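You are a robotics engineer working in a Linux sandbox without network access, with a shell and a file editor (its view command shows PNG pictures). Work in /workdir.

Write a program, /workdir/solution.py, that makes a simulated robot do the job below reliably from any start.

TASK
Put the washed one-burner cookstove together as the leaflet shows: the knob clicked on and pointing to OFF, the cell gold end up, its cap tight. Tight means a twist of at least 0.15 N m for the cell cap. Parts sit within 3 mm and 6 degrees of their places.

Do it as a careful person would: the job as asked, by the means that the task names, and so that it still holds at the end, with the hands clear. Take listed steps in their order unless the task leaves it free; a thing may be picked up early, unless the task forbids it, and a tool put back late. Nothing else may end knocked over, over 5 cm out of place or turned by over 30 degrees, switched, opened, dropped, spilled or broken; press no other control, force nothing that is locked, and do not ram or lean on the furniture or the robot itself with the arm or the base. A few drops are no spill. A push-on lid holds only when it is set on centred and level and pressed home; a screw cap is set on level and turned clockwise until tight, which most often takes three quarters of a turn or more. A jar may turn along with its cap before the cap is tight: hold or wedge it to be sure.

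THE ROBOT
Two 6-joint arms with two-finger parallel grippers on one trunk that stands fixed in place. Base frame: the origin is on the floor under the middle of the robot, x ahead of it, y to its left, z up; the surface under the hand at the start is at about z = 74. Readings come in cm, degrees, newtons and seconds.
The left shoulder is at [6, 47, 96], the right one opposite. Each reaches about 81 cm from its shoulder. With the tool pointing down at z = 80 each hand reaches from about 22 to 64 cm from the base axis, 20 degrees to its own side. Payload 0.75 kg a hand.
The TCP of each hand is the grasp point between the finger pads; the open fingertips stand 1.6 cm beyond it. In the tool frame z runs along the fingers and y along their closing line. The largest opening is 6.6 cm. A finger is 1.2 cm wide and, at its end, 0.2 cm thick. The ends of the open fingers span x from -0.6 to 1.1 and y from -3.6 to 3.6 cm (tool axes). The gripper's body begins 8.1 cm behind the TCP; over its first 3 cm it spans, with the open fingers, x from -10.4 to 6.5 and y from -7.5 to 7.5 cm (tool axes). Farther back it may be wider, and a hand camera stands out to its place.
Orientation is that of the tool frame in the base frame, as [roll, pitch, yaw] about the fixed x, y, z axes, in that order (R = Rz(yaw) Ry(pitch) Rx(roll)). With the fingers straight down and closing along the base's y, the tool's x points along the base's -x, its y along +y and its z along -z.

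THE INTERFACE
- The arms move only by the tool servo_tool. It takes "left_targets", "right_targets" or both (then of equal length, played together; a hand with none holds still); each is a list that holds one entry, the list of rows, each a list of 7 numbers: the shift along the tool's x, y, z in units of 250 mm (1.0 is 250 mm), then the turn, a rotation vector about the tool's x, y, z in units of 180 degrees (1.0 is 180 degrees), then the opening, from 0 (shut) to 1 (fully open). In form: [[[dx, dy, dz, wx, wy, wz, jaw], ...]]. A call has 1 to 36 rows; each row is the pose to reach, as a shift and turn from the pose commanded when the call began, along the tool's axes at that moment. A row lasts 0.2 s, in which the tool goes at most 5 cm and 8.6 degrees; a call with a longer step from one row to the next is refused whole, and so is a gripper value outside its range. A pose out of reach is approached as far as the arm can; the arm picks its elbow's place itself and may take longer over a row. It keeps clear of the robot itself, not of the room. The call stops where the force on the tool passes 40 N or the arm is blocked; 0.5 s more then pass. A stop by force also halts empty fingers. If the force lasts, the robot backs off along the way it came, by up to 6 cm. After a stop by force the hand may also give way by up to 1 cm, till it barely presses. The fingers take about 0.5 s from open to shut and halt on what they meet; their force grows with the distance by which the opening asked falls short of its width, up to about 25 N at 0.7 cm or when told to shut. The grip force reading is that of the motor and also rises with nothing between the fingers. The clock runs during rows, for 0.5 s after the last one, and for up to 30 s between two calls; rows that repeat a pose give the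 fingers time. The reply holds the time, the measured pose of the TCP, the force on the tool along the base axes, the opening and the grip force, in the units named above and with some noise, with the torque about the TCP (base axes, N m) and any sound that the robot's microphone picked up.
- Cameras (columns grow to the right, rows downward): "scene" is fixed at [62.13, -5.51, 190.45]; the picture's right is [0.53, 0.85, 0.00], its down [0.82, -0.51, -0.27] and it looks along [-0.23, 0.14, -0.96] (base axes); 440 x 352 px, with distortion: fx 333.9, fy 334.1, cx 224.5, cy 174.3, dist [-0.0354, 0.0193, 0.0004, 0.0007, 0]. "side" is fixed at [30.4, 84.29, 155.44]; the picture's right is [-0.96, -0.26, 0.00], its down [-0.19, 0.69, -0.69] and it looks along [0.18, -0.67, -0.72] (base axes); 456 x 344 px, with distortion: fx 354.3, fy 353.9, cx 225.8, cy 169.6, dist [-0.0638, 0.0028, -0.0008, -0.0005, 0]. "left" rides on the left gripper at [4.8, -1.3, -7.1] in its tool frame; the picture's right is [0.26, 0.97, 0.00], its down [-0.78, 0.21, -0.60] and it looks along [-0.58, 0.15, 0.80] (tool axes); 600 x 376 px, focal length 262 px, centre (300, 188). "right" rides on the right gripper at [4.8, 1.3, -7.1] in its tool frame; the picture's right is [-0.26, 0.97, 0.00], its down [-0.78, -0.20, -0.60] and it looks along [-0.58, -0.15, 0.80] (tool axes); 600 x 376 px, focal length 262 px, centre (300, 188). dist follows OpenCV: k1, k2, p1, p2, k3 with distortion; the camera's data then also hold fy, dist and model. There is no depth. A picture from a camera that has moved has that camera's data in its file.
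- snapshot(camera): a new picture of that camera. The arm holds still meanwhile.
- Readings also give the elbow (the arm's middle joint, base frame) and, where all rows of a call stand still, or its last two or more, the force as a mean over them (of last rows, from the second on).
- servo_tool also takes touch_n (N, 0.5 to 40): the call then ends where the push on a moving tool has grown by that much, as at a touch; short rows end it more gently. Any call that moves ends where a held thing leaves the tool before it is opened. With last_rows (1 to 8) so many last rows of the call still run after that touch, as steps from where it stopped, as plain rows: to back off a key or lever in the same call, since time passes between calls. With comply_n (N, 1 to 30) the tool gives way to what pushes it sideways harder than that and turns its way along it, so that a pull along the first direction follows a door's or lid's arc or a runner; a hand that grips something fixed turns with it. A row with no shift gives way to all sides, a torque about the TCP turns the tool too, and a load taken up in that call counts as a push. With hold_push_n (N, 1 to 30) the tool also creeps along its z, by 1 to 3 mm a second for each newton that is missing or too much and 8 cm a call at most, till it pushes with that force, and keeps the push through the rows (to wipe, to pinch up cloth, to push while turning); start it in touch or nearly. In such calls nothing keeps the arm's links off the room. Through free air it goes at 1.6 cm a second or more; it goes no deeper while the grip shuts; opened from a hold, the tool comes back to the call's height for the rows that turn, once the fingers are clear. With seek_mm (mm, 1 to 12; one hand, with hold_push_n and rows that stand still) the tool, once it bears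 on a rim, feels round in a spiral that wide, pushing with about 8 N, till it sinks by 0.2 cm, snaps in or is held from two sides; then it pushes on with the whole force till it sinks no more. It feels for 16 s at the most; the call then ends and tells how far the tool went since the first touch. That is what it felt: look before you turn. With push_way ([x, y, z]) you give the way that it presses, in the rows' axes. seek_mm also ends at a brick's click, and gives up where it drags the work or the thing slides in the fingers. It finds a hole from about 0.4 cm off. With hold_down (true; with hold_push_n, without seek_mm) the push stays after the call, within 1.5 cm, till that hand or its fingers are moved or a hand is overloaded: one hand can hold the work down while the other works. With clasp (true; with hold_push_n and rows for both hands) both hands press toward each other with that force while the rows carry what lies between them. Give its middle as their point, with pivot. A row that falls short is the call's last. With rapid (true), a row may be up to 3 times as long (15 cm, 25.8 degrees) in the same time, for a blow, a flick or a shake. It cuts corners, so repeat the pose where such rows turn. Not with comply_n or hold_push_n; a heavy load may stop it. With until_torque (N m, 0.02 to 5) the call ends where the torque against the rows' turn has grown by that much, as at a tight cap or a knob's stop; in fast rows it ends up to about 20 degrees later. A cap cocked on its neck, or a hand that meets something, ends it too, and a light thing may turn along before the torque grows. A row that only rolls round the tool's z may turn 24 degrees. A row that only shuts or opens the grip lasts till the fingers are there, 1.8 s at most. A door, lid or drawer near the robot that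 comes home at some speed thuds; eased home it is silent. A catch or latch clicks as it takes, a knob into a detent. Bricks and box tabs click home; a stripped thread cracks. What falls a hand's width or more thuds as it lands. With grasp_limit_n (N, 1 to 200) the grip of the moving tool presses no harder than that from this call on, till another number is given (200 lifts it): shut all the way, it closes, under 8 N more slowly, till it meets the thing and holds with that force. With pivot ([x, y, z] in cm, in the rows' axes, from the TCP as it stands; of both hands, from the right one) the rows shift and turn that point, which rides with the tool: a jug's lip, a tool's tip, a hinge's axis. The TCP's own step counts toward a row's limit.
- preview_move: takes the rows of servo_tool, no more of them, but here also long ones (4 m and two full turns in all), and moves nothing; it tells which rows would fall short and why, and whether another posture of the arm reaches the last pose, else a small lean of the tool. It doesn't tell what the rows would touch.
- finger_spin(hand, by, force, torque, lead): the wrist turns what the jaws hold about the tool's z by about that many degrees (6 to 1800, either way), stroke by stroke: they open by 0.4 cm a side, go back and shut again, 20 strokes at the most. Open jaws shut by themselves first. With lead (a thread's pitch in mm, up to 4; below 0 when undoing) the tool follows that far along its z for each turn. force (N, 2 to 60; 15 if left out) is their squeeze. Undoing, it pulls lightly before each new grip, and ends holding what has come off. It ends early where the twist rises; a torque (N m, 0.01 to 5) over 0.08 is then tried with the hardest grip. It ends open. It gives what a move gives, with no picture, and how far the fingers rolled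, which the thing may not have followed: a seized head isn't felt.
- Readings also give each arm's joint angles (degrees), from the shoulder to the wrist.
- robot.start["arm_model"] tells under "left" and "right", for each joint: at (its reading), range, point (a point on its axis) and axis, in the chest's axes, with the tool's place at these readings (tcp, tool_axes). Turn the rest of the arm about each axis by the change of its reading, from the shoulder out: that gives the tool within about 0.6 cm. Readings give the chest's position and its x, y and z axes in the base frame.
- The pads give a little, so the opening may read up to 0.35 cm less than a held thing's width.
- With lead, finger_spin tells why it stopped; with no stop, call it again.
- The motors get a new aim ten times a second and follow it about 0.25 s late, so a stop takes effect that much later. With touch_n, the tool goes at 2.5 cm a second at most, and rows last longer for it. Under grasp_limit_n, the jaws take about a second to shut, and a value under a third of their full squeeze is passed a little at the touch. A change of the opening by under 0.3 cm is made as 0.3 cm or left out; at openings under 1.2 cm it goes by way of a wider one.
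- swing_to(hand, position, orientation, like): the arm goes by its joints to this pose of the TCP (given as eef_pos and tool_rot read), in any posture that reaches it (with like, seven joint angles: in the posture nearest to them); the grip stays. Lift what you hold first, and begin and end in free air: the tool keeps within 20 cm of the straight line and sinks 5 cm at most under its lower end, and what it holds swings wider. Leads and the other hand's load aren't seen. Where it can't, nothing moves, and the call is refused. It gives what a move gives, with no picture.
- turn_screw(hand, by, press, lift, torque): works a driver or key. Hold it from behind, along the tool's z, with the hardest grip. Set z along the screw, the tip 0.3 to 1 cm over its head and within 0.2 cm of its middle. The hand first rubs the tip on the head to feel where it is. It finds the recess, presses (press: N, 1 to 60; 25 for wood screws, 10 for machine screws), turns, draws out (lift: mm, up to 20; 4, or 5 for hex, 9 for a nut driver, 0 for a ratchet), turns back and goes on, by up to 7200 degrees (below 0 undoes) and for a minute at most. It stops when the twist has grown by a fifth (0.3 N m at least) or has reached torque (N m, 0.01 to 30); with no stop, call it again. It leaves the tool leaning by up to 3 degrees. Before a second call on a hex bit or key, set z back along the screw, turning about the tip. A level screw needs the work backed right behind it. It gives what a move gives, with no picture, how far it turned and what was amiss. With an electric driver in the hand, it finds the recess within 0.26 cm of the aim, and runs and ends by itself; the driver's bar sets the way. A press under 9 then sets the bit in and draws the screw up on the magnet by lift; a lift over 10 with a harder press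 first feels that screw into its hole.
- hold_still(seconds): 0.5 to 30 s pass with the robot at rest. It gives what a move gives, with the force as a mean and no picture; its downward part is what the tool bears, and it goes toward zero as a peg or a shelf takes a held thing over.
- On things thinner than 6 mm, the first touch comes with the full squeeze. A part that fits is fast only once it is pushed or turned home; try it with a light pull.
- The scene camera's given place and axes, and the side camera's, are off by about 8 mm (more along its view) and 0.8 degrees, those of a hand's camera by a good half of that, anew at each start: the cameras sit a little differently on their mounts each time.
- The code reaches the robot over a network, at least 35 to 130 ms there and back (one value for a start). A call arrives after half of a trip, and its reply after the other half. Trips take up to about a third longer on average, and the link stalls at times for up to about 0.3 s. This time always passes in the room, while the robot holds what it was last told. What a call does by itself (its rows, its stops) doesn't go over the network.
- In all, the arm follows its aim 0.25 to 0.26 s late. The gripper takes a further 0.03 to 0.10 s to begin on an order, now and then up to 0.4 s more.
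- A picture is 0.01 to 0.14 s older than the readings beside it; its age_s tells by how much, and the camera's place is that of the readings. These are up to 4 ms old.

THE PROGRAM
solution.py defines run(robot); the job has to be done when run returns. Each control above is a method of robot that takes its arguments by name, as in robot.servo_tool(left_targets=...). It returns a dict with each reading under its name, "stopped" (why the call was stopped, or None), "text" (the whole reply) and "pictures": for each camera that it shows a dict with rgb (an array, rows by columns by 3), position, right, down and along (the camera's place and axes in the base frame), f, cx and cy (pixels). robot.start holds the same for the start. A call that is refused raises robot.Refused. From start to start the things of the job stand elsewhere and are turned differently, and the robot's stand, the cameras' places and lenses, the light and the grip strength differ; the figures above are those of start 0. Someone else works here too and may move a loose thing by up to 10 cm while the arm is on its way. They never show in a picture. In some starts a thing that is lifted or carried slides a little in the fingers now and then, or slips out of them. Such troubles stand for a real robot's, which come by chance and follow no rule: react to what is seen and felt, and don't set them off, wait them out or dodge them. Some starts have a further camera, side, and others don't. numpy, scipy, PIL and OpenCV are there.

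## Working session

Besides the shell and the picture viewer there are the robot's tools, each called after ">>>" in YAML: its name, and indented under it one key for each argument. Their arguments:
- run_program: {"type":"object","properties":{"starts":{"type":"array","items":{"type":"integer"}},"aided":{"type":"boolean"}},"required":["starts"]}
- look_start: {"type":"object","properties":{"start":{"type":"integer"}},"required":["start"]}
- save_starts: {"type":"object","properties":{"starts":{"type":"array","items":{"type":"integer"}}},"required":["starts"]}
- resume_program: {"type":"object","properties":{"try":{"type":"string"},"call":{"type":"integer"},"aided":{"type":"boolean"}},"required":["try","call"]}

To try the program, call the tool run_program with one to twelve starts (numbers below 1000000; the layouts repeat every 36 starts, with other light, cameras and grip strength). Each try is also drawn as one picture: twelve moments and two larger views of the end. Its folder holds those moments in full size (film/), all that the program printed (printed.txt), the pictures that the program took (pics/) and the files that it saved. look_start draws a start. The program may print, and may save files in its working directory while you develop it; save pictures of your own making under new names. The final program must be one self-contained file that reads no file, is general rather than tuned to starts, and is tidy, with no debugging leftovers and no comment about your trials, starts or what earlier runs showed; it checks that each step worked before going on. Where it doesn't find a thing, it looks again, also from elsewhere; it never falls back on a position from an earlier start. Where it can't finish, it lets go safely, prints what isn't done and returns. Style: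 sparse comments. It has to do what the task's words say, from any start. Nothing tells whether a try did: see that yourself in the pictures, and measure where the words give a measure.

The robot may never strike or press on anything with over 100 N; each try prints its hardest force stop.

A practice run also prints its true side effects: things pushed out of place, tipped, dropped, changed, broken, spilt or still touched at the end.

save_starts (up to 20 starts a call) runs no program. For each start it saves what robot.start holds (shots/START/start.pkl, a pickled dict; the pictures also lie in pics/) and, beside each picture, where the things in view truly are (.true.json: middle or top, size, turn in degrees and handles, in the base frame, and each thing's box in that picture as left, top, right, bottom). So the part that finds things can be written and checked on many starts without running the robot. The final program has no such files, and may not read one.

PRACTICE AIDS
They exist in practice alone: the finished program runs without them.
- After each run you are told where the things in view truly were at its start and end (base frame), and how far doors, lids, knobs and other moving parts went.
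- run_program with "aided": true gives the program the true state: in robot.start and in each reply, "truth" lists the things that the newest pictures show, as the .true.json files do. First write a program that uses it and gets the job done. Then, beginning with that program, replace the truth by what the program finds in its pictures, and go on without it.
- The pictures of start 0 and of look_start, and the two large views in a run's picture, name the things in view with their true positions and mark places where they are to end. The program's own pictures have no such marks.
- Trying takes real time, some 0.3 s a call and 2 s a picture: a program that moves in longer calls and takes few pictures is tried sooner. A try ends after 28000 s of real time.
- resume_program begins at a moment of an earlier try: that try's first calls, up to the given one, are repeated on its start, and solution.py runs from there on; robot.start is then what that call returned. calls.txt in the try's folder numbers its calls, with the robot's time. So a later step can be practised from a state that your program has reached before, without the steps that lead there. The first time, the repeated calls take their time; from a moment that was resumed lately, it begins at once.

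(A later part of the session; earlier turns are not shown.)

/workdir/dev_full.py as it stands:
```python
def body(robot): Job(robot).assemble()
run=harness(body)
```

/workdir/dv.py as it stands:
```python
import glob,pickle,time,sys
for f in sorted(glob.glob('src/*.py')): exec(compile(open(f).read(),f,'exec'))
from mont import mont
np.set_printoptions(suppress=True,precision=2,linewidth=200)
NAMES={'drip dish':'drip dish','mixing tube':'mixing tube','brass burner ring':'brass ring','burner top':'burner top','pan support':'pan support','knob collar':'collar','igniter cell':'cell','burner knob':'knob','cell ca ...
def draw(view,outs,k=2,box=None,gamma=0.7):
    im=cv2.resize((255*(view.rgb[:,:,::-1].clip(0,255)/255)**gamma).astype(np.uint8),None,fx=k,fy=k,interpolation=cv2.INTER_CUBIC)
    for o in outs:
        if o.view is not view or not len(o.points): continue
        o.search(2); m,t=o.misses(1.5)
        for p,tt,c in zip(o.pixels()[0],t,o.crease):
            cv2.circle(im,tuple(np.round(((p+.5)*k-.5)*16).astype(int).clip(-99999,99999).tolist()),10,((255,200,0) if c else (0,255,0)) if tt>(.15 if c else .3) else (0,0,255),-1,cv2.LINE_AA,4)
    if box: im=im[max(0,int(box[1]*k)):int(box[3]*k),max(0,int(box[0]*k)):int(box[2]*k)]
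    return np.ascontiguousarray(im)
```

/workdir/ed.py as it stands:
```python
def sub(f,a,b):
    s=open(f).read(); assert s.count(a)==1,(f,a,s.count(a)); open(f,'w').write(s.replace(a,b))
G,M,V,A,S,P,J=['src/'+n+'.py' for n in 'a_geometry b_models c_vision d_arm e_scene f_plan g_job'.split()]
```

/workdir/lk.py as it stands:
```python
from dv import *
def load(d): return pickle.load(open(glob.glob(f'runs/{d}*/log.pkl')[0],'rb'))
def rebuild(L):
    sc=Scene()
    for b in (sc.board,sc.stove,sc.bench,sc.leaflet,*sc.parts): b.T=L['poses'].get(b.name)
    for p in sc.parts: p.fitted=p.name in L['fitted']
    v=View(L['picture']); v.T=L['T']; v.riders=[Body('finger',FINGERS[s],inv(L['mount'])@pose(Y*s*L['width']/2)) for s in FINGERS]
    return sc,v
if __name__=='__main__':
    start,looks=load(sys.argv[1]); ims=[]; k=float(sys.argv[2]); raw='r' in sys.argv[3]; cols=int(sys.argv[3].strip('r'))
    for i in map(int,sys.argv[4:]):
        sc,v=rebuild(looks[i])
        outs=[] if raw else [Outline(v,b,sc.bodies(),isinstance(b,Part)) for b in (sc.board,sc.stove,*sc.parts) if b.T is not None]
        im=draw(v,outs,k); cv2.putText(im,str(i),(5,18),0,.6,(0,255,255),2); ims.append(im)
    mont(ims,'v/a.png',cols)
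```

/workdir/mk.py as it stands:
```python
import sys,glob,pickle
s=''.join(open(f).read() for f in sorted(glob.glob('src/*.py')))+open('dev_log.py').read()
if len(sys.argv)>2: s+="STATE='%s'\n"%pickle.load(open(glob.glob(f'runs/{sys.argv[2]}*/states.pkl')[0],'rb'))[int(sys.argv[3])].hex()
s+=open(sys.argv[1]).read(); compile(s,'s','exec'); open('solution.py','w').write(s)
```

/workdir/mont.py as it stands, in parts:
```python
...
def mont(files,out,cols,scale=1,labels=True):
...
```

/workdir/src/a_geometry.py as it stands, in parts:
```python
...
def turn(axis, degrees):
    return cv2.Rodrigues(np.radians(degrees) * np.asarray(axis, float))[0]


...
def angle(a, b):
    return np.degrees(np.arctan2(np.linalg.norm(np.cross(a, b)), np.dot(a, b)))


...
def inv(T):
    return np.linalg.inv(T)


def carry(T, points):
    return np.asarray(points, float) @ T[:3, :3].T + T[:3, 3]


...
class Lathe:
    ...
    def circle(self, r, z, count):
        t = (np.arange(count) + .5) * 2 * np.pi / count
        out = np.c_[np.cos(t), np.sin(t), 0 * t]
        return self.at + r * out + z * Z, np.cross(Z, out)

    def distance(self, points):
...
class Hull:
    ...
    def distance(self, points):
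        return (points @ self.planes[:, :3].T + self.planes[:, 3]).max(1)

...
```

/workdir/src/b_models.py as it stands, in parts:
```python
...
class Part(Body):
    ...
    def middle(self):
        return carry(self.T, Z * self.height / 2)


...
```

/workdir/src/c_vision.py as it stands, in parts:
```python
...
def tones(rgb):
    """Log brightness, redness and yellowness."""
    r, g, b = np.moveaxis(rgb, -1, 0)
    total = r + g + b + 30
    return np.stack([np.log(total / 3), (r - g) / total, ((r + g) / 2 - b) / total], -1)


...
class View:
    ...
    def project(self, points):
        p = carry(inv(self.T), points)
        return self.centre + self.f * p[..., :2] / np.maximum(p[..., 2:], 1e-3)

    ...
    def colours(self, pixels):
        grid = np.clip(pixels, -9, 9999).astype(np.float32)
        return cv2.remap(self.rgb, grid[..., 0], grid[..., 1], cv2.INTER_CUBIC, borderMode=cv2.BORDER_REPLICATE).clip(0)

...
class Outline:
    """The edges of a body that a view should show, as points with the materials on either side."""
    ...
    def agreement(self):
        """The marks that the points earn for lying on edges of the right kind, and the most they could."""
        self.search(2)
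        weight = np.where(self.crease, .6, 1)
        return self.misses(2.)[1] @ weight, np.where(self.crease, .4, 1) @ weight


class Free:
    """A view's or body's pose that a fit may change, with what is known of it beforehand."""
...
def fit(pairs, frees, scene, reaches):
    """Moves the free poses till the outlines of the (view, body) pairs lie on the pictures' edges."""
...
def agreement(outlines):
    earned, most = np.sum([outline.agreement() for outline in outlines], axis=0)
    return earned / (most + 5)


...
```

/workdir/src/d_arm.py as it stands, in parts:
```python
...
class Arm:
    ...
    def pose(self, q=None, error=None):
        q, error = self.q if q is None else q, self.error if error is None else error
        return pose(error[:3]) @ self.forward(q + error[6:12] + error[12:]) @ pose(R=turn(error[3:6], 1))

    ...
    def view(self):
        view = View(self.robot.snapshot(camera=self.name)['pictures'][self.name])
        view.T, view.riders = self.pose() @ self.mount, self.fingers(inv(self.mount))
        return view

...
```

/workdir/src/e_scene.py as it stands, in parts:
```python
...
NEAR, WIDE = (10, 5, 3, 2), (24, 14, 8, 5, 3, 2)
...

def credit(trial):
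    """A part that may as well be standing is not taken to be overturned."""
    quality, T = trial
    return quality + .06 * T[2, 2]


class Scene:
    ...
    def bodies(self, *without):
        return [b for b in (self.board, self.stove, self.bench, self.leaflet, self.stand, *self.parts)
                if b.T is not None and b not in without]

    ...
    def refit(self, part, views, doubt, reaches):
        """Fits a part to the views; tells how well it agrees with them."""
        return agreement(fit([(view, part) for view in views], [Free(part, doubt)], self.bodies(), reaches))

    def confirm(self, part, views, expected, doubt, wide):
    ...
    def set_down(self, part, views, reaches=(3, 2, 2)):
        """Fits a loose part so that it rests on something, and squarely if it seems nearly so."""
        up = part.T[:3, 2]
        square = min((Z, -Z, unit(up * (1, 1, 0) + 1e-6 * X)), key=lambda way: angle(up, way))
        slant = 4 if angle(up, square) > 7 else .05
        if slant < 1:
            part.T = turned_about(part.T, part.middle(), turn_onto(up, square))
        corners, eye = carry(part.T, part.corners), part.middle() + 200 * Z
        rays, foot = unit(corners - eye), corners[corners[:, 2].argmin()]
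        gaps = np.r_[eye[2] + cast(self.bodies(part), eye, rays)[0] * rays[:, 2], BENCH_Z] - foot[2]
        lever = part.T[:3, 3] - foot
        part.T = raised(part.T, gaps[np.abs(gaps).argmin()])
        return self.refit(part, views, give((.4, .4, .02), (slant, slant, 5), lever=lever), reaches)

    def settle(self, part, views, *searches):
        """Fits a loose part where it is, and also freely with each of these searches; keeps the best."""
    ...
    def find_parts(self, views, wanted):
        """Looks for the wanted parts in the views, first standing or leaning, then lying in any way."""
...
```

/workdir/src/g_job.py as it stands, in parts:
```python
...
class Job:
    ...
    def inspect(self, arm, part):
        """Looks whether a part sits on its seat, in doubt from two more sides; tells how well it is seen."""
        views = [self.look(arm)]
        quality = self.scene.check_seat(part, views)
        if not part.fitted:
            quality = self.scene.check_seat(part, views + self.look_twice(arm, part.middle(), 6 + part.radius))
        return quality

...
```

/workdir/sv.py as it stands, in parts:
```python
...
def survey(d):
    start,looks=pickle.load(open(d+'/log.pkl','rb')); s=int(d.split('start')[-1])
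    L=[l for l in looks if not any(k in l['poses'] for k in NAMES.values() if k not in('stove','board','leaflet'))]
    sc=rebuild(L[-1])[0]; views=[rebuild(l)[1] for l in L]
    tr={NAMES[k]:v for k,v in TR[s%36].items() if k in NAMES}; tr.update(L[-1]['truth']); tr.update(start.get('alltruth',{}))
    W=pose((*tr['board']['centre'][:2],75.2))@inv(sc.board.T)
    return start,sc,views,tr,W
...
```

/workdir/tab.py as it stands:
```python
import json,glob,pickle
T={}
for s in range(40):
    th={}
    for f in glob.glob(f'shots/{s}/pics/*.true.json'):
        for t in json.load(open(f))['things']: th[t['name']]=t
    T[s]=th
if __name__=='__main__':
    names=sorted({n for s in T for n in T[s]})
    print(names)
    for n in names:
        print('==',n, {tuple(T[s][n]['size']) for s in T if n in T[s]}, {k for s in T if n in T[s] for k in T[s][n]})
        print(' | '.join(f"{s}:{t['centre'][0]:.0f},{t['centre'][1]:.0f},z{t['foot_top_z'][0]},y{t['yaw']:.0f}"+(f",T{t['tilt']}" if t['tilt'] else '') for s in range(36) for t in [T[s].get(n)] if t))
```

```bash
cd /workdir && for d in 033_start152 033_start158 033_start172 033_start160; do echo $d $(grep -E "look #" runs/$d/log.txt | head -14 | sed -E 's/.*cam ([0-9.]+).*/\1/'); done; grep -A9 " find_parts $" runs/033_start158/log.txt | head -10 | sed -E 's/ +/ /g'; python3 lk.py 033_start158 .66 4 0 1 2 3 4 5 6 7 8 9 10 11
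```

```text
033_start152 0.67 0.65 0.61 0.64 0.57 0.68 0.74 0.76 0.85 0.84 0.72 0.71 0.81 0.84
033_start158 0.83 0.80 0.77 0.68 0.75 0.81 0.84 0.69 0.75 0.76 0.58 0.54 0.72 0.79
033_start172 0.69 0.65 0.61 0.65 0.67 0.73 0.81 0.83 0.79 0.84 0.68 0.66 0.79 0.87
033_start160 0.80 0.69 0.62 0.57 0.69 0.72 0.75 0.88 0.79 0.85 0.80 0.75 0.87 0.80
 49 61.4 find_parts 
drip dish seat [ 6.71 -28.02 -7. ] tilt [ 0. -0.] | true [56.7, -25.0, 76.0] T0 y113.0 err [ 0.13 -0.05 0.06]
mixing tube seat [-18.38 44.45 -6.02] tilt [ 0. -0.] | true [31.8, 47.3, 76.9] T0 y166.0 err [-0.01 0.13 -0.02]
brass ring seat [-18.37 27.44 -9.96] tilt [0. 0.] | true [31.8, 30.4, 76.2] T0 y-57.0 err [-0.01 0.02 -0.01]
burner top seat [ -5.07 42.13 -12.14] tilt [-11.3 -0.7] | true [45.0, 45.2, 75.1] T12 y-106.0 err [0.08 0.09 0.02]
pan support seat [-1.99 25.44 -6.97] tilt [ 0. -0.1] yaw -13.4 | true [48.1, 28.4, 78.7] T0 y167.0 err [0.06 0.01 0. ]
collar seat [ 2.38 -26.49 -6.33] tilt [-0. -0.] | true [38.5, -17.0, 76.3] T0 y-90.0 err [ 0. -0.01 0.03]
knob seat [48.54 12.38 -8.53] tilt [ 1.2 24. ] yaw -2.5 | true [48.4, -39.5, 76.1] T24 y-94.0 err [ 0.07 -0.14 -0.04]
cell seat [ 0.76 -33.91 -3.6 ] tilt [95.9 8.5] | true [37.1, -40.8, 75.3] T90 y-177.0 err [-0.01 -0.11 0.22]
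cap seat [ -7.31 -31.71 -7.77] tilt [-1.9 -2.7] | true [28.8, -36.1, 76.4] T0 y-91.0 err [-0.05 -0.09 0.02]
```

View /workdir/v/a.png

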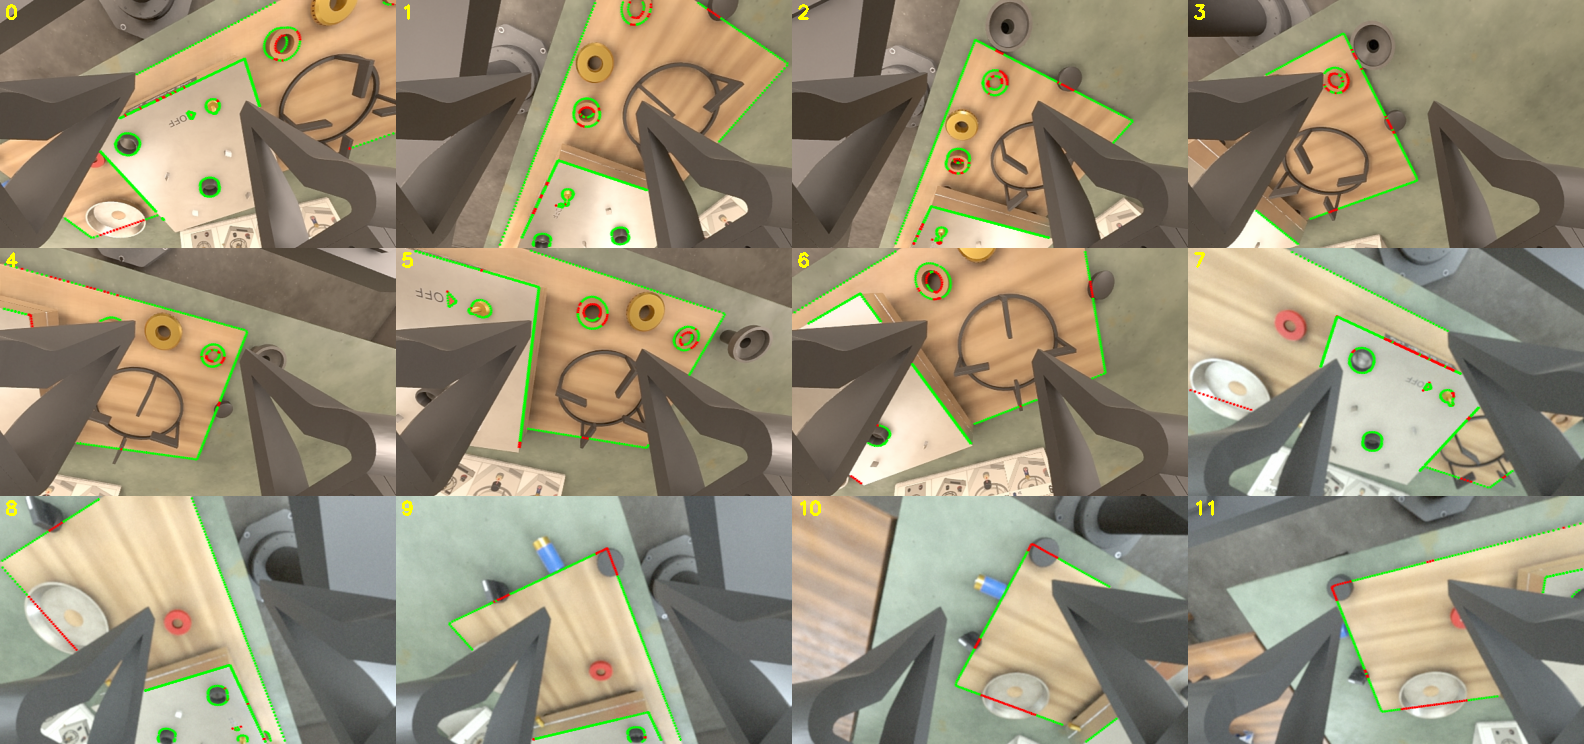

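```bash
cd /workdir && cat > sv5.py <<'E'
from sv import *
for a in sys.argv[1:]:
    d,n=a.split(':'); start,sc,views,tr,W=survey('runs/'+d); sc.find_parts(views,sc.parts); p=[p for p in sc.parts if n in p.name][0]; e=tr[p.name]
    print(a,e['centre'],e['tilt'],'chosen',carry(W,p.middle()),angle(p.T[:3,2],Z).round())
    for q,T,x in sc.guesses[0]:
        if x is p and q>.4: print('  ',round(q,2),carry(W@T,Z*p.height/2),angle(T[:3,2],Z).round())
E
OMP_NUM_THREADS=1 python3 sv5.py 033_start152:top & OMP_NUM_THREADS=1 python3 sv5.py 033_start158:cell; wait
```

```text
033_start152:top [32.4, 41.1, 74.9] 0 chosen [32.42 41.08 75.11] 11.0
   0.56 [ 39.63 -33.06  76.17] 0.0
   0.46 [ 50.36 -43.99  74.95] 0.0
   0.63 [32.41 41.17 74.96] 0.0
   0.51 [ 50.28 -43.94  75.25] 24.0
   0.6 [32.42 41.08 75.11] 11.0
   0.6 [32.42 41.08 75.11] 11.0
   0.44 [ 68.36 -25.02  75.46] 42.0
033_start158:cell [37.1, -40.8, 75.3] 90 chosen [ 37.07 -39.61  75.29] 90.0
   0.57 [ 37.09 -41.04  75.55] 84.0
   0.59 [ 37.07 -39.61  75.29] 90.0
   0.57 [ 37.09 -41.04  75.55] 84.0
```

```bash
cd /workdir && sed -i 's/angle(T\[:3,2\],Z).round())$/T[:3,2])/' sv5.py && OMP_NUM_THREADS=1 python3 sv5.py 033_start158:cell
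```

```text
033_start158:cell [37.1, -40.8, 75.3] 90 chosen [ 37.07 -39.61  75.29] 90.0
   0.57 [ 37.09 -41.04  75.55] [ 0.03 -0.99  0.11]
   0.59 [ 37.07 -39.61  75.29] [-0.03  1.   -0.  ]
   0.57 [ 37.09 -41.04  75.55] [ 0.03 -0.99  0.11]
```

```bash
cd /workdir && grep -B1 -E "settle.*cell" runs/033_start158/log.txt | cut -c1-40; cat > h14.py <<'E'
from lk import *
start,looks=load('033_start158'); ims=[]
k=[i for i,L in enumerate(looks) if L['load']=='cell'][0]-1
sc,v=rebuild(looks[k]); p=sc.parts[7]; print(sc.settle(p,[v],NEAR,WIDE)); T=p.T
for TT in (T,T@pose(3.67*Z,turn(X,180))):
  for i in (9,10,11,k):
    v=rebuild(looks[i])[1]; p.T=TT; q=sc.set_down(p,[v]); 
    c=v.project(p.middle()); r=v.f*4/carry(inv(v.T),p.middle())[2]
    im=draw(v,[Outline(v,p,sc.bodies(),True)],round(200/r),list(np.r_[c-r,c+r]),1); cv2.putText(im,f'{i} {q:.2f}',(5,18),0,.6,(0,255,255),2); ims.append(im)
mont(ims,'v/a.png',4)
E
python3 h14.py
```

```text
 253  422.9   look #53 right q [ -24.   
 253  422.9   settle 0.66 cell seat [  0
0.6615912027570217
```

View /workdir/v/a.png

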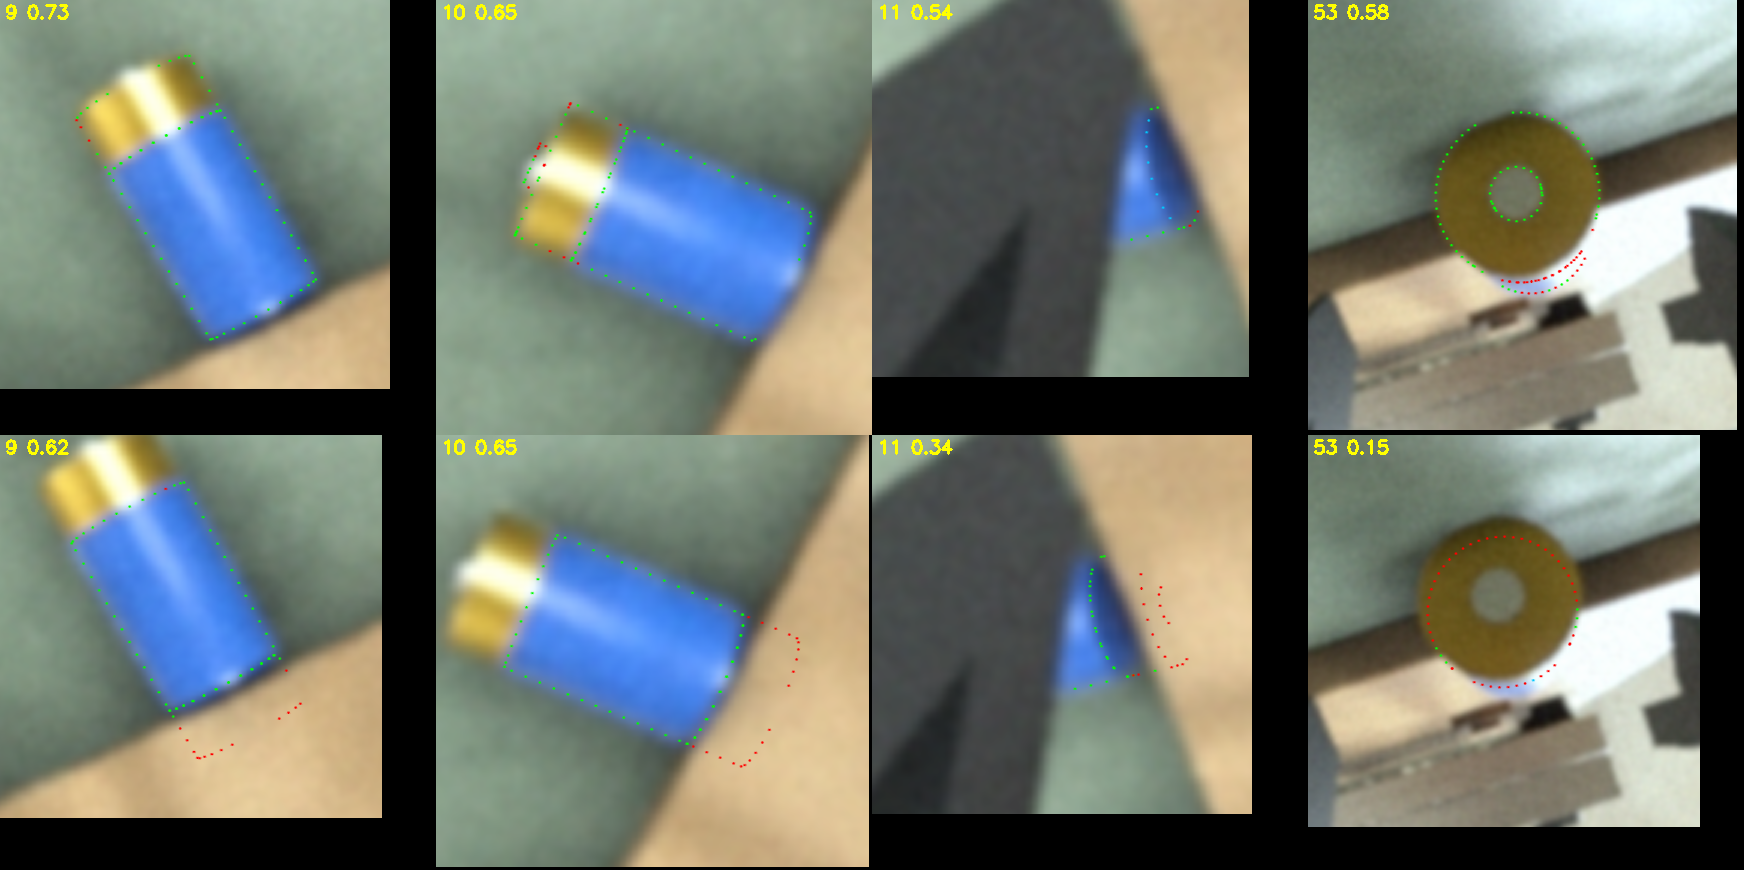

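```bash
cd /workdir && export OMP_NUM_THREADS=1; python3 - <<'E'
from ed import *
sub(S,'''        return agreement(fit([(view, part) for view in views], [Free(part, doubt)], self.bodies(), reaches))
''','''        quality = agreement(fit([(view, part) for view in views], [Free(part, doubt)], self.bodies(), reaches))
        buried = -self.board.distance(carry(part.T, part.corners)).min()
        return quality - .2 * max(0, buried - .3) - (dullness(part, views) if part.name == 'cell' else 0)
''')
sub(S,'''def credit(trial):''','''def dullness(cell, views):
    """How far the end of the cell that should be gold falls short of that colour."""
    points = carry(cell.T, cell.solids[1].circle(.9, 4.5, 12)[0])
    yellowness = [tones(view.colours(view.project(points)[None]))[..., 2] for view in views]
    return max(0, .23 - np.percentile(yellowness, 85))


def credit(trial):''')
E
python3 cp.py cell | sed -E 's/ +/ /g'; cat > h15.py <<'E'
from lk import *
out=[]
for kind,d,i,L in pickle.load(open('/tmp/cp_cell.pkl','rb')):
    sc,v=rebuild(L); x=dullness(sc.parts[7],[v])
    if x: out.append((kind,d,i,round(float(x),2)))
print(out)
E
python3 h15.py;  python3 sv5.py 033_start158:cell & python3 sv5.py 033_start162:cell; wait
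```

```text
 loose n33 q 0.69 min -0.10 tilt [0. 0. 2.6] dz [-0.02 0.01 0.27] | held n94 q 0.75 min 0.65 tilt [0.4 0.8 1.2] dz [-0.04 0.05 0.14] | seat n31 q 0.72 min 0.56 tilt [1.6 2.7 6.3] dz [0.04 0.21 0.54]
[('loose', '030_start115', 58, 0.17), ('loose', '030_start118', 53, 0.12)]
033_start162:cell [41.7, -37.2, 75.3] 90 chosen [ 41.61 -37.34  75.6 ] 82.0
   0.63 [ 41.61 -37.34  75.6 ] [-0.04 -0.99  0.13]
033_start158:cell [37.1, -40.8, 75.3] 90 chosen [ 37.07 -40.89  75.59] 98.0
   0.57 [ 37.09 -41.04  75.55] [ 0.03 -0.99  0.11]
   0.68 [ 37.07 -40.89  75.59] [ 0.09 -0.99 -0.14]
   0.57 [ 37.09 -41.04  75.55] [ 0.03 -0.99  0.11]
```

```bash
cd /workdir && python3 - <<'E'
from ed import *
sub(S,"slant = 4 if angle(up, square) > 7 else .05","slant = 4 if angle(up, square) > (7 if square[2] else 12) else .05")
E
python3 mk.py dev_full.py
```

```text
(no output)
```

>>> run_program:
  starts: [183,186,191,193,194,195,198,200,201,208,213,204]
  aided: true

```text
start 183: the program ran to its end; ended at 660 s after 415 calls; force stops 0; side effects: none; picture: runs/035_start183/film.png
truly, at the start (base frame, cm): drip dish middle [58.2, -28.9, 76.0], turned 137.0 degrees; mixing tube middle [28.7, 23.1, 78.1], turned -107.0 degrees; brass burner ring middle [42.5, 38.7, 76.2], turned 153.0 degrees; burner top middle [27.3, 37.6, 75.1], turned 24.0 degrees; pan support middle [50.5, 24.0, 78.7], turned -90.0 degrees; knob collar middle [38.5, -22.0, 76.3], turned -90.0 degrees; igniter cell middle [48.5, -44.3, 76.5], turned 179.0 degrees; burner knob middle [36.7, -33.3, 76.6], turned 41.0 degrees; cell cap middle [40.2, -44.3, 75.9], turned 96.0 degrees; one-burner stove body middle [46.2, -3.2, 79.9], turned -90.0 degrees; burner parts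 board middle [45.0, -2.0, 75.7], turned -90.0 degrees
truly, at the end (base frame, cm): drip dish middle [50.3, -1.9, 83.0], turned 139.0 degrees; mixing tube middle [50.3, -2.0, 82.9], turned -14.0 degrees; brass burner ring middle [50.3, -2.0, 86.1], turned 179.0 degrees; burner top middle [50.4, -2.0, 87.2], turned 140.0 degrees; pan support middle [50.3, -1.9, 85.7], turned 180.0 degrees; knob collar middle [36.3, 4.6, 82.6], turned -53.0 degrees; igniter cell middle [36.3, -9.4, 81.9], turned -135.0 degrees; burner knob middle [36.3, 4.6, 84.5], turned -88.0 degrees; cell cap middle [36.3, -9.4, 83.6], turned 159.0 degrees
The stove is put together.

start 186: the program ran to its end; ended at 781 s after 501 calls; force stops 0; side effects: none; picture: runs/035_start186/film.png
truly, at the start (base frame, cm): drip dish middle [65.0, -36.9, 76.0], turned 94.0 degrees; mixing tube middle [39.0, 10.8, 78.1], turned -153.0 degrees; brass burner ring middle [39.7, 22.9, 76.2], turned -7.0 degrees; burner top middle [45.4, 35.2, 75.1], turned -167.0 degrees; pan support middle [59.4, 23.4, 78.7], turned -4.0 degrees; knob collar middle [48.5, -27.0, 76.3], turned -90.0 degrees; igniter cell middle [58.3, -47.9, 77.7], turned -13.0 degrees; burner knob middle [37.2, -16.2, 76.1], turned -93.0 degrees; cell cap middle [52.4, -35.3, 76.4], turned 128.0 degrees; one-burner stove body middle [56.2, -8.2, 79.9], turned -90.0 degrees; burner parts board middle [55.0, -7.0, 75.7], turned -90.0 degrees
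truly, at the end (base frame, cm): drip dish middle [60.4, -6.9, 83.0], turned 133.0 degrees; mixing tube middle [60.3, -6.9, 82.9], turned 170.0 degrees; brass burner ring middle [60.3, -6.9, 86.1], turned -84.0 degrees; burner top middle [60.3, -6.9, 87.2], turned 65.0 degrees; pan support middle [60.2, -6.8, 85.7], turned 0.0 degrees; knob collar middle [46.4, -0.4, 82.6], turned -66.0 degrees; igniter cell middle [46.3, -14.4, 81.9], turned 25.0 degrees; burner knob middle [46.3, -0.4, 84.5], turned -89.0 degrees; cell cap middle [46.3, -14.4, 83.6], turned 129.0 degrees
The stove is put together.

start 191: the program ran to its end; ended at 906 s after 538 calls; force stops 1, the hardest at 40 N; side effects: none; picture: runs/035_start191/film.png
truly, at the start (base frame, cm): drip dish middle [62.0, -21.5, 76.0], turned -90.0 degrees; mixing tube middle [40.5, 22.6, 78.1], turned 89.0 degrees; brass burner ring middle [37.4, 37.0, 75.8], turned 93.0 degrees; burner top middle [40.7, 29.4, 76.1], turned -160.0 degrees; pan support middle [59.1, 36.6, 78.7], turned -110.0 degrees; knob collar middle [48.5, -17.0, 76.3], turned -90.0 degrees; igniter cell middle [39.2, -32.4, 77.7], turned 161.0 degrees; burner knob middle [58.9, -39.6, 76.0], turned -39.0 degrees; cell cap middle [38.7, -39.0, 75.8], turned 162.0 degrees; one-burner stove body middle [56.2, 1.8, 79.9], turned -90.0 degrees; burner parts board middle [55.0, 3.0, 75.7], turned -90.0 degrees
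truly, at the end (base frame, cm): drip dish middle [60.4, 3.1, 83.0], turned -30.0 degrees; mixing tube middle [60.2, 3.0, 82.9], turned 176.0 degrees; brass burner ring middle [60.3, 3.0, 86.1], turned -138.0 degrees; burner top middle [60.3, 3.0, 88.0], turned 56.0 degrees; pan support middle [60.2, 2.9, 85.7], turned -180.0 degrees; knob collar middle [46.3, 9.6, 82.6], turned -178.0 degrees; igniter cell middle [46.3, -4.4, 81.9], turned -171.0 degrees; burner knob middle [46.3, 9.6, 84.5], turned -89.0 degrees; cell cap middle [46.2, -4.4, 83.6], turned -82.0 degrees
drip dish: it is not where it was seen
mixing tube: stopped in row 7 (left hand): the held thing left the tool; the commanded pose is now the measured one
mixing tube: stopped in row 7 (left hand): the held thing left the tool; the commanded pose is now the measured one
burner top: stopped in row 6 (left hand): the held thing left the tool; the commanded pose is now the measured one
cap: stopped in row 5 (right hand): the force on the tool passed its limit at 40 N (the readings are from after the stop); the commanded pose is now the measured one
The stove is put together.

start 193: the program ran to its end; ended at 741 s after 476 calls; force stops 0; side effects: none; picture: runs/035_start193/film.png
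truly, at the start (base frame, cm): drip dish middle [64.0, -33.9, 76.0], turned -88.0 degrees; mixing tube middle [51.3, 33.6, 78.1], turned 16.0 degrees; brass burner ring middle [39.0, 21.5, 76.2], turned -90.0 degrees; burner top middle [36.8, 31.6, 76.1], turned 6.0 degrees; pan support middle [55.5, 19.0, 78.7], turned -90.0 degrees; knob collar middle [43.5, -27.0, 76.3], turned -90.0 degrees; igniter cell middle [43.1, -43.1, 77.7], turned -176.0 degrees; burner knob middle [32.1, -23.4, 76.0], turned -110.0 degrees; cell cap middle [44.4, -49.3, 75.9], turned -23.0 degrees; one-burner stove body middle [51.2, -8.3, 79.9], turned -90.0 degrees; burner parts board middle [50.0, -7.0, 75.7], turned -90.0 degrees
truly, at the end (base frame, cm): drip dish middle [55.4, -7.0, 83.0], turned -74.0 degrees; mixing tube middle [55.3, -7.0, 82.9], turned -116.0 degrees; brass burner ring middle [55.3, -7.1, 86.1], turned 170.0 degrees; burner top middle [55.3, -7.1, 87.2], turned -129.0 degrees; pan support middle [55.2, -6.9, 85.7], turned 180.0 degrees; knob collar middle [41.3, -0.5, 82.6], turned -47.0 degrees; igniter cell middle [41.3, -14.4, 81.9], turned -144.0 degrees; burner knob middle [41.3, -0.5, 84.5], turned -92.0 degrees; cell cap middle [41.3, -14.5, 83.6], turned 3.0 degrees
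cap: it is not where it was seen
The stove is put together.

start 194: the program ran to its end; ended at 677 s after 407 calls; force stops 0; side effects: none; picture: runs/035_start194/film.png
truly, at the start (base frame, cm): drip dish middle [56.7, -25.0, 76.0], turned 113.0 degrees; mixing tube middle [31.8, 47.3, 76.9], turned 166.0 degrees; brass burner ring middle [31.8, 30.4, 76.2], turned -57.0 degrees; burner top middle [45.0, 45.2, 75.1], turned -106.0 degrees; pan support middle [48.1, 28.4, 78.7], turned 167.0 degrees; knob collar middle [38.5, -17.0, 76.3], turned -90.0 degrees; igniter cell middle [37.1, -40.8, 75.3], turned -177.0 degrees; burner knob middle [48.4, -39.5, 76.1], turned -94.0 degrees; cell cap middle [28.8, -36.1, 76.4], turned -91.0 degrees; one-burner stove body middle [46.2, 1.8, 79.9], turned -90.0 degrees; burner parts board middle [45.0, 3.0, 75.7], turned -90.0 degrees
truly, at the end (base frame, cm): drip dish middle [50.3, 3.1, 83.0], turned 103.0 degrees; mixing tube middle [50.3, 3.0, 82.9], turned 171.0 degrees; brass burner ring middle [50.2, 3.0, 86.1], turned -123.0 degrees; burner top middle [50.3, 3.0, 87.2], turned 172.0 degrees; pan support middle [50.2, 2.9, 85.7], turned 180.0 degrees; knob collar middle [36.3, 9.6, 82.6], turned -133.0 degrees; igniter cell middle [36.2, -4.5, 81.9], turned -59.0 degrees; burner knob middle [36.2, 9.5, 84.5], turned -88.0 degrees; cell cap middle [36.2, -4.5, 83.6], turned -96.0 degrees; roti box handle middle [42.5, -79.5, 76.1], turned -90.0 degrees
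The stove is put together.

start 195: the program ran to its end; ended at 680 s after 435 calls; force stops 0; side effects: none; picture: runs/035_start195/film.png
truly, at the start (base frame, cm): drip dish middle [63.0, -26.6, 76.0], turned -140.0 degrees; mixing tube middle [47.1, 45.6, 76.9], turned -9.0 degrees; brass burner ring middle [32.6, 38.5, 75.8], turned 12.0 degrees; burner top middle [32.3, 10.9, 75.1], turned 10.0 degrees; pan support middle [55.5, 29.0, 78.7], turned -90.0 degrees; knob collar middle [43.5, -17.0, 76.3], turned -90.0 degrees; igniter cell middle [32.2, -28.1, 76.5], turned -28.0 degrees; burner knob middle [42.9, -23.6, 76.6], turned 44.0 degrees; cell cap middle [48.0, -37.4, 76.4], turned 119.0 degrees; one-burner stove body middle [51.2, 1.8, 79.9], turned -90.0 degrees; burner parts board middle [50.0, 3.0, 75.7], turned -90.0 degrees
truly, at the end (base frame, cm): drip dish middle [55.4, 3.1, 83.0], turned -133.0 degrees; mixing tube middle [55.2, 3.0, 82.9], turned -98.0 degrees; brass burner ring middle [55.3, 3.1, 86.1], turned 121.0 degrees; burner top middle [55.3, 3.1, 87.2], turned -79.0 degrees; pan support middle [55.1, 3.0, 85.7], turned -90.0 degrees; knob collar middle [41.3, 9.5, 82.6], turned -118.0 degrees; igniter cell middle [41.3, -4.4, 81.9], turned -16.0 degrees; burner knob middle [41.2, 9.5, 84.5], turned -90.0 degrees; cell cap middle [41.2, -4.5, 83.6], turned 122.0 degrees
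pan support: stopped in row 6 (left hand): the held thing left the tool; the commanded pose is now the measured one
The stove is put together.

start 198: the program ran to its end; ended at 696 s after 418 calls; force stops 0; side effects: none; picture: runs/035_start198/film.png
truly, at the start (base frame, cm): drip dish middle [57.2, -17.6, 76.0], turned 169.0 degrees; mixing tube middle [34.0, 27.5, 78.1], turned -90.0 degrees; brass burner ring middle [34.0, 36.5, 76.2], turned -90.0 degrees; burner top middle [28.7, 45.0, 76.1], turned -10.0 degrees; pan support middle [50.0, 39.3, 78.7], turned -2.0 degrees; knob collar middle [38.5, -12.0, 76.3], turned -90.0 degrees; igniter cell middle [41.7, -37.1, 75.3], turned 180.0 degrees; burner knob middle [30.3, -18.7, 76.6], turned 85.0 degrees; cell cap middle [49.9, -34.5, 75.8], turned -71.0 degrees; one-burner stove body middle [46.2, 6.8, 79.9], turned -90.0 degrees; burner parts board middle [45.0, 8.0, 75.7], turned -90.0 degrees
truly, at the end (base frame, cm): drip dish middle [50.3, 8.2, 83.0], turned 154.0 degrees; mixing tube middle [50.3, 8.0, 82.9], turned -92.0 degrees; brass burner ring middle [50.3, 8.0, 86.1], turned -106.0 degrees; burner top middle [50.4, 8.0, 87.2], turned 32.0 degrees; pan support middle [50.2, 7.9, 85.7], turned 0.0 degrees; knob collar middle [36.3, 14.6, 82.6], turned -166.0 degrees; igniter cell middle [36.2, 0.6, 81.9], turned -139.0 degrees; burner knob middle [36.2, 14.6, 84.5], turned -91.0 degrees; cell cap middle [36.2, 0.6, 83.6], turned -6.0 degrees; roti box handle middle [42.5, -74.5, 76.1], turned -90.0 degrees; one-burner stove body middle [46.2, 6.8, 79.9], turned -90.0 degrees
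The stove is put together.

start 200: the program ran to its end; ended at 780 s after 482 calls; force stops 0; side effects: none; picture: runs/035_start200/film.png
truly, at the start (base frame, cm): drip dish middle [68.0, -20.0, 76.0], turned 44.0 degrees; mixing tube middle [44.0, 32.5, 78.1], turned -90.0 degrees; brass burner ring middle [40.8, 42.1, 76.2], turned 47.0 degrees; burner top middle [51.0, 56.5, 74.9], turned 106.0 degrees; pan support middle [60.5, 39.0, 78.7], turned -90.0 degrees; knob collar middle [48.5, -7.0, 76.3], turned -90.0 degrees; igniter cell middle [51.3, -22.4, 77.7], turned -42.0 degrees; burner knob middle [41.4, -8.5, 76.6], turned -81.0 degrees; cell cap middle [37.1, -23.4, 75.9], turned 75.0 degrees; one-burner stove body middle [56.2, 11.8, 79.9], turned -90.0 degrees; burner parts board middle [55.0, 13.0, 75.7], turned -90.0 degrees
truly, at the end (base frame, cm): drip dish middle [60.3, 13.0, 83.0], turned 102.0 degrees; mixing tube middle [60.3, 12.9, 82.9], turned -76.0 degrees; brass burner ring middle [60.3, 12.9, 86.1], turned 86.0 degrees; burner top middle [60.3, 12.9, 87.2], turned 151.0 degrees; pan support middle [60.3, 12.8, 85.7], turned -90.0 degrees; knob collar middle [46.3, 19.4, 82.6], turned -44.0 degrees; igniter cell middle [46.3, 5.5, 81.9], turned -11.0 degrees; burner knob middle [46.2, 19.4, 84.5], turned -87.0 degrees; cell cap middle [46.2, 5.4, 83.6], turned -57.0 degrees; roti box handle middle [52.5, -69.5, 76.1], turned -90.0 degrees; one-burner stove body middle [56.2, 11.7, 79.9], turned -90.0 degrees; burner parts board middle [55.0, 13.0, 75.7], turned -90.0 degrees; ghee pot middle [60.5, -72.5, 76.1], turned -90.0 degrees
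burner top: stopped in row 7 (left hand): the held thing left the tool; the commanded pose is now the measured one
collar: stopped in row 5 (left hand): the held thing left the tool; the commanded pose is now the measured one
The stove is put together.

start 201: the program ran to its end; ended at 663 s after 406 calls; force stops 0; side effects: none; picture: runs/035_start201/film.png
truly, at the start (base frame, cm): drip dish middle [53.4, -25.8, 76.0], turned -89.0 degrees; mixing tube middle [29.0, 15.0, 78.1], turned 82.0 degrees; brass burner ring middle [28.9, 24.5, 76.2], turned 132.0 degrees; burner top middle [35.9, 42.3, 74.9], turned -49.0 degrees; pan support middle [50.5, 24.0, 78.7], turned -90.0 degrees; knob collar middle [38.5, -22.0, 76.3], turned -90.0 degrees; igniter cell middle [48.3, -47.5, 75.3], turned 0.0 degrees; burner knob middle [27.1, -13.9, 76.1], turned -128.0 degrees; cell cap middle [37.3, -39.9, 76.4], turned 72.0 degrees; one-burner stove body middle [46.2, -3.2, 79.9], turned -90.0 degrees; burner parts board middle [45.0, -2.0, 75.7], turned -90.0 degrees
truly, at the end (base frame, cm): drip dish middle [50.2, -2.0, 83.0], turned -104.0 degrees; mixing tube middle [50.3, -2.0, 82.9], turned 53.0 degrees; brass burner ring middle [50.3, -2.0, 86.1], turned -135.0 degrees; burner top middle [50.3, -2.1, 87.2], turned 25.0 degrees; pan support middle [50.4, -2.0, 85.7], turned 180.0 degrees; knob collar middle [36.3, 4.6, 82.6], turned -49.0 degrees; igniter cell middle [36.3, -9.4, 81.9], turned 124.0 degrees; burner knob middle [36.2, 4.6, 84.5], turned -90.0 degrees; cell cap middle [36.2, -9.4, 83.6], turned 97.0 degrees
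The stove is put together.

start 208: the program ran to its end; ended at 673 s after 423 calls; force stops 0; side effects: none; picture: runs/035_start208/film.png
truly, at the start (base frame, cm): drip dish middle [56.0, -19.7, 76.0], turned 63.0 degrees; mixing tube middle [28.9, 28.3, 78.1], turned -20.0 degrees; brass burner ring middle [29.9, 40.1, 76.2], turned 89.0 degrees; burner top middle [37.1, 50.3, 75.1], turned -3.0 degrees; pan support middle [50.5, 34.0, 78.7], turned -90.0 degrees; knob collar middle [38.5, -12.0, 76.3], turned -90.0 degrees; igniter cell middle [31.3, -36.0, 75.3], turned -5.0 degrees; burner knob middle [28.9, -15.9, 76.6], turned 46.0 degrees; cell cap middle [47.0, -34.8, 75.8], turned 28.0 degrees; one-burner stove body middle [46.2, 6.8, 79.9], turned -90.0 degrees; burner parts board middle [45.0, 8.0, 75.7], turned -90.0 degrees
truly, at the end (base frame, cm): drip dish middle [50.3, 8.0, 83.0], turned 43.0 degrees; mixing tube middle [50.2, 7.9, 82.9], turned -18.0 degrees; brass burner ring middle [50.2, 7.8, 86.1], turned 0.0 degrees; burner top middle [50.2, 7.8, 87.2], turned -71.0 degrees; pan support middle [50.2, 7.8, 85.7], turned -90.0 degrees; knob collar middle [36.3, 14.5, 82.6], turned -153.0 degrees; igniter cell middle [36.3, 0.4, 81.9], turned 177.0 degrees; burner knob middle [36.2, 14.4, 84.5], turned -89.0 degrees; cell cap middle [36.3, 0.4, 83.6], turned 88.0 degrees; roti box handle middle [42.5, -74.5, 76.1], turned -90.0 degrees
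The stove is put together.

start 213: the program ran to its end; ended at 820 s after 518 calls; force stops 0; side effects: none; picture: runs/035_start213/film.png
truly, at the start (base frame, cm): drip dish middle [63.6, -13.6, 76.0], turned -112.0 degrees; mixing tube middle [44.0, 32.5, 78.1], turned -90.0 degrees; brass burner ring middle [49.8, 54.9, 75.8], turned 106.0 degrees; burner top middle [42.0, 52.9, 76.1], turned -12.0 degrees; pan support middle [60.5, 39.0, 78.7], turned -90.0 degrees; knob collar middle [48.5, -7.0, 76.3], turned -90.0 degrees; igniter cell middle [48.4, -21.4, 77.7], turned -55.0 degrees; burner knob middle [37.2, -8.6, 76.1], turned -72.0 degrees; cell cap middle [41.4, -29.5, 75.8], turned 14.0 degrees; one-burner stove body middle [56.2, 11.7, 79.9], turned -90.0 degrees; burner parts board middle [55.0, 13.0, 75.7], turned -90.0 degrees
truly, at the end (base frame, cm): drip dish middle [56.9, 8.9, 83.8], turned -36.0 degrees; mixing tube middle [44.0, 32.5, 78.1], turned -90.0 degrees; brass burner ring middle [49.8, 55.0, 75.8], turned 106.0 degrees; burner top middle [42.0, 52.9, 76.1], turned -12.0 degrees; pan support middle [60.5, 39.0, 78.7], turned -90.0 degrees; knob collar middle [48.5, -7.0, 76.3], turned -90.0 degrees; igniter cell middle [48.4, -21.4, 77.7], turned -55.0 degrees; burner knob middle [37.2, -8.6, 76.1], turned -70.0 degrees; cell cap middle [41.4, -29.6, 75.8], turned 14.0 degrees; one-burner stove body middle [57.2, 12.8, 79.9], turned -87.0 degrees
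drip dish: it is not where it was seen
drip dish: it does not go into its seat
drip dish: it is not where it was seen
drip dish: it is nowhere to be seen
drip dish: it is nowhere to be seen
drip dish: it is nowhere to be seen
drip dish: it is nowhere to be seen
drip dish: it is nowhere to be seen
Not done: drip dish, mixing tube, brass ring, burner top, pan support, collar, knob, cell, cap

start 204: the program ran to its end; ended at 766 s after 483 calls; force stops 0; side effects: none; picture: runs/035_start204/film.png
truly, at the start (base frame, cm): drip dish middle [55.5, -26.3, 76.0], turned -96.0 degrees; mixing tube middle [34.0, 17.5, 78.1], turned -90.0 degrees; brass burner ring middle [34.4, 40.8, 75.6], turned 56.0 degrees; burner top middle [46.0, 38.8, 76.1], turned -89.0 degrees; pan support middle [50.5, 24.0, 78.7], turned -90.0 degrees; knob collar middle [38.5, -22.0, 76.3], turned -90.0 degrees; igniter cell middle [30.6, -45.5, 76.5], turned -127.0 degrees; burner knob middle [27.4, -8.7, 76.1], turned -154.0 degrees; cell cap middle [43.8, -42.7, 76.4], turned -54.0 degrees; one-burner stove body middle [46.2, -3.2, 79.9], turned -90.0 degrees; burner parts board middle [45.0, -2.0, 75.7], turned -90.0 degrees
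truly, at the end (base frame, cm): drip dish middle [50.3, -1.9, 83.0], turned -104.0 degrees; mixing tube middle [50.2, -2.0, 82.9], turned -59.0 degrees; brass burner ring middle [50.1, -2.1, 86.1], turned -89.0 degrees; burner top middle [50.1, -2.2, 87.2], turned -63.0 degrees; pan support middle [50.4, -2.0, 85.7], turned -90.0 degrees; knob collar middle [36.3, 4.6, 82.6], turned -48.0 degrees; igniter cell middle [36.3, -9.4, 81.9], turned -81.0 degrees; burner knob middle [36.2, 4.6, 84.5], turned -88.0 degrees; cell cap middle [36.2, -9.4, 83.6], turned -35.0 degrees
pan support: stopped in row 5 (left hand): the held thing left the tool; the commanded pose is now the measured one
pan support: stopped in row 7 (left hand): the held thing left the tool; the commanded pose is now the measured one
pan support: it is not where it was seen
The stove is put together.
```

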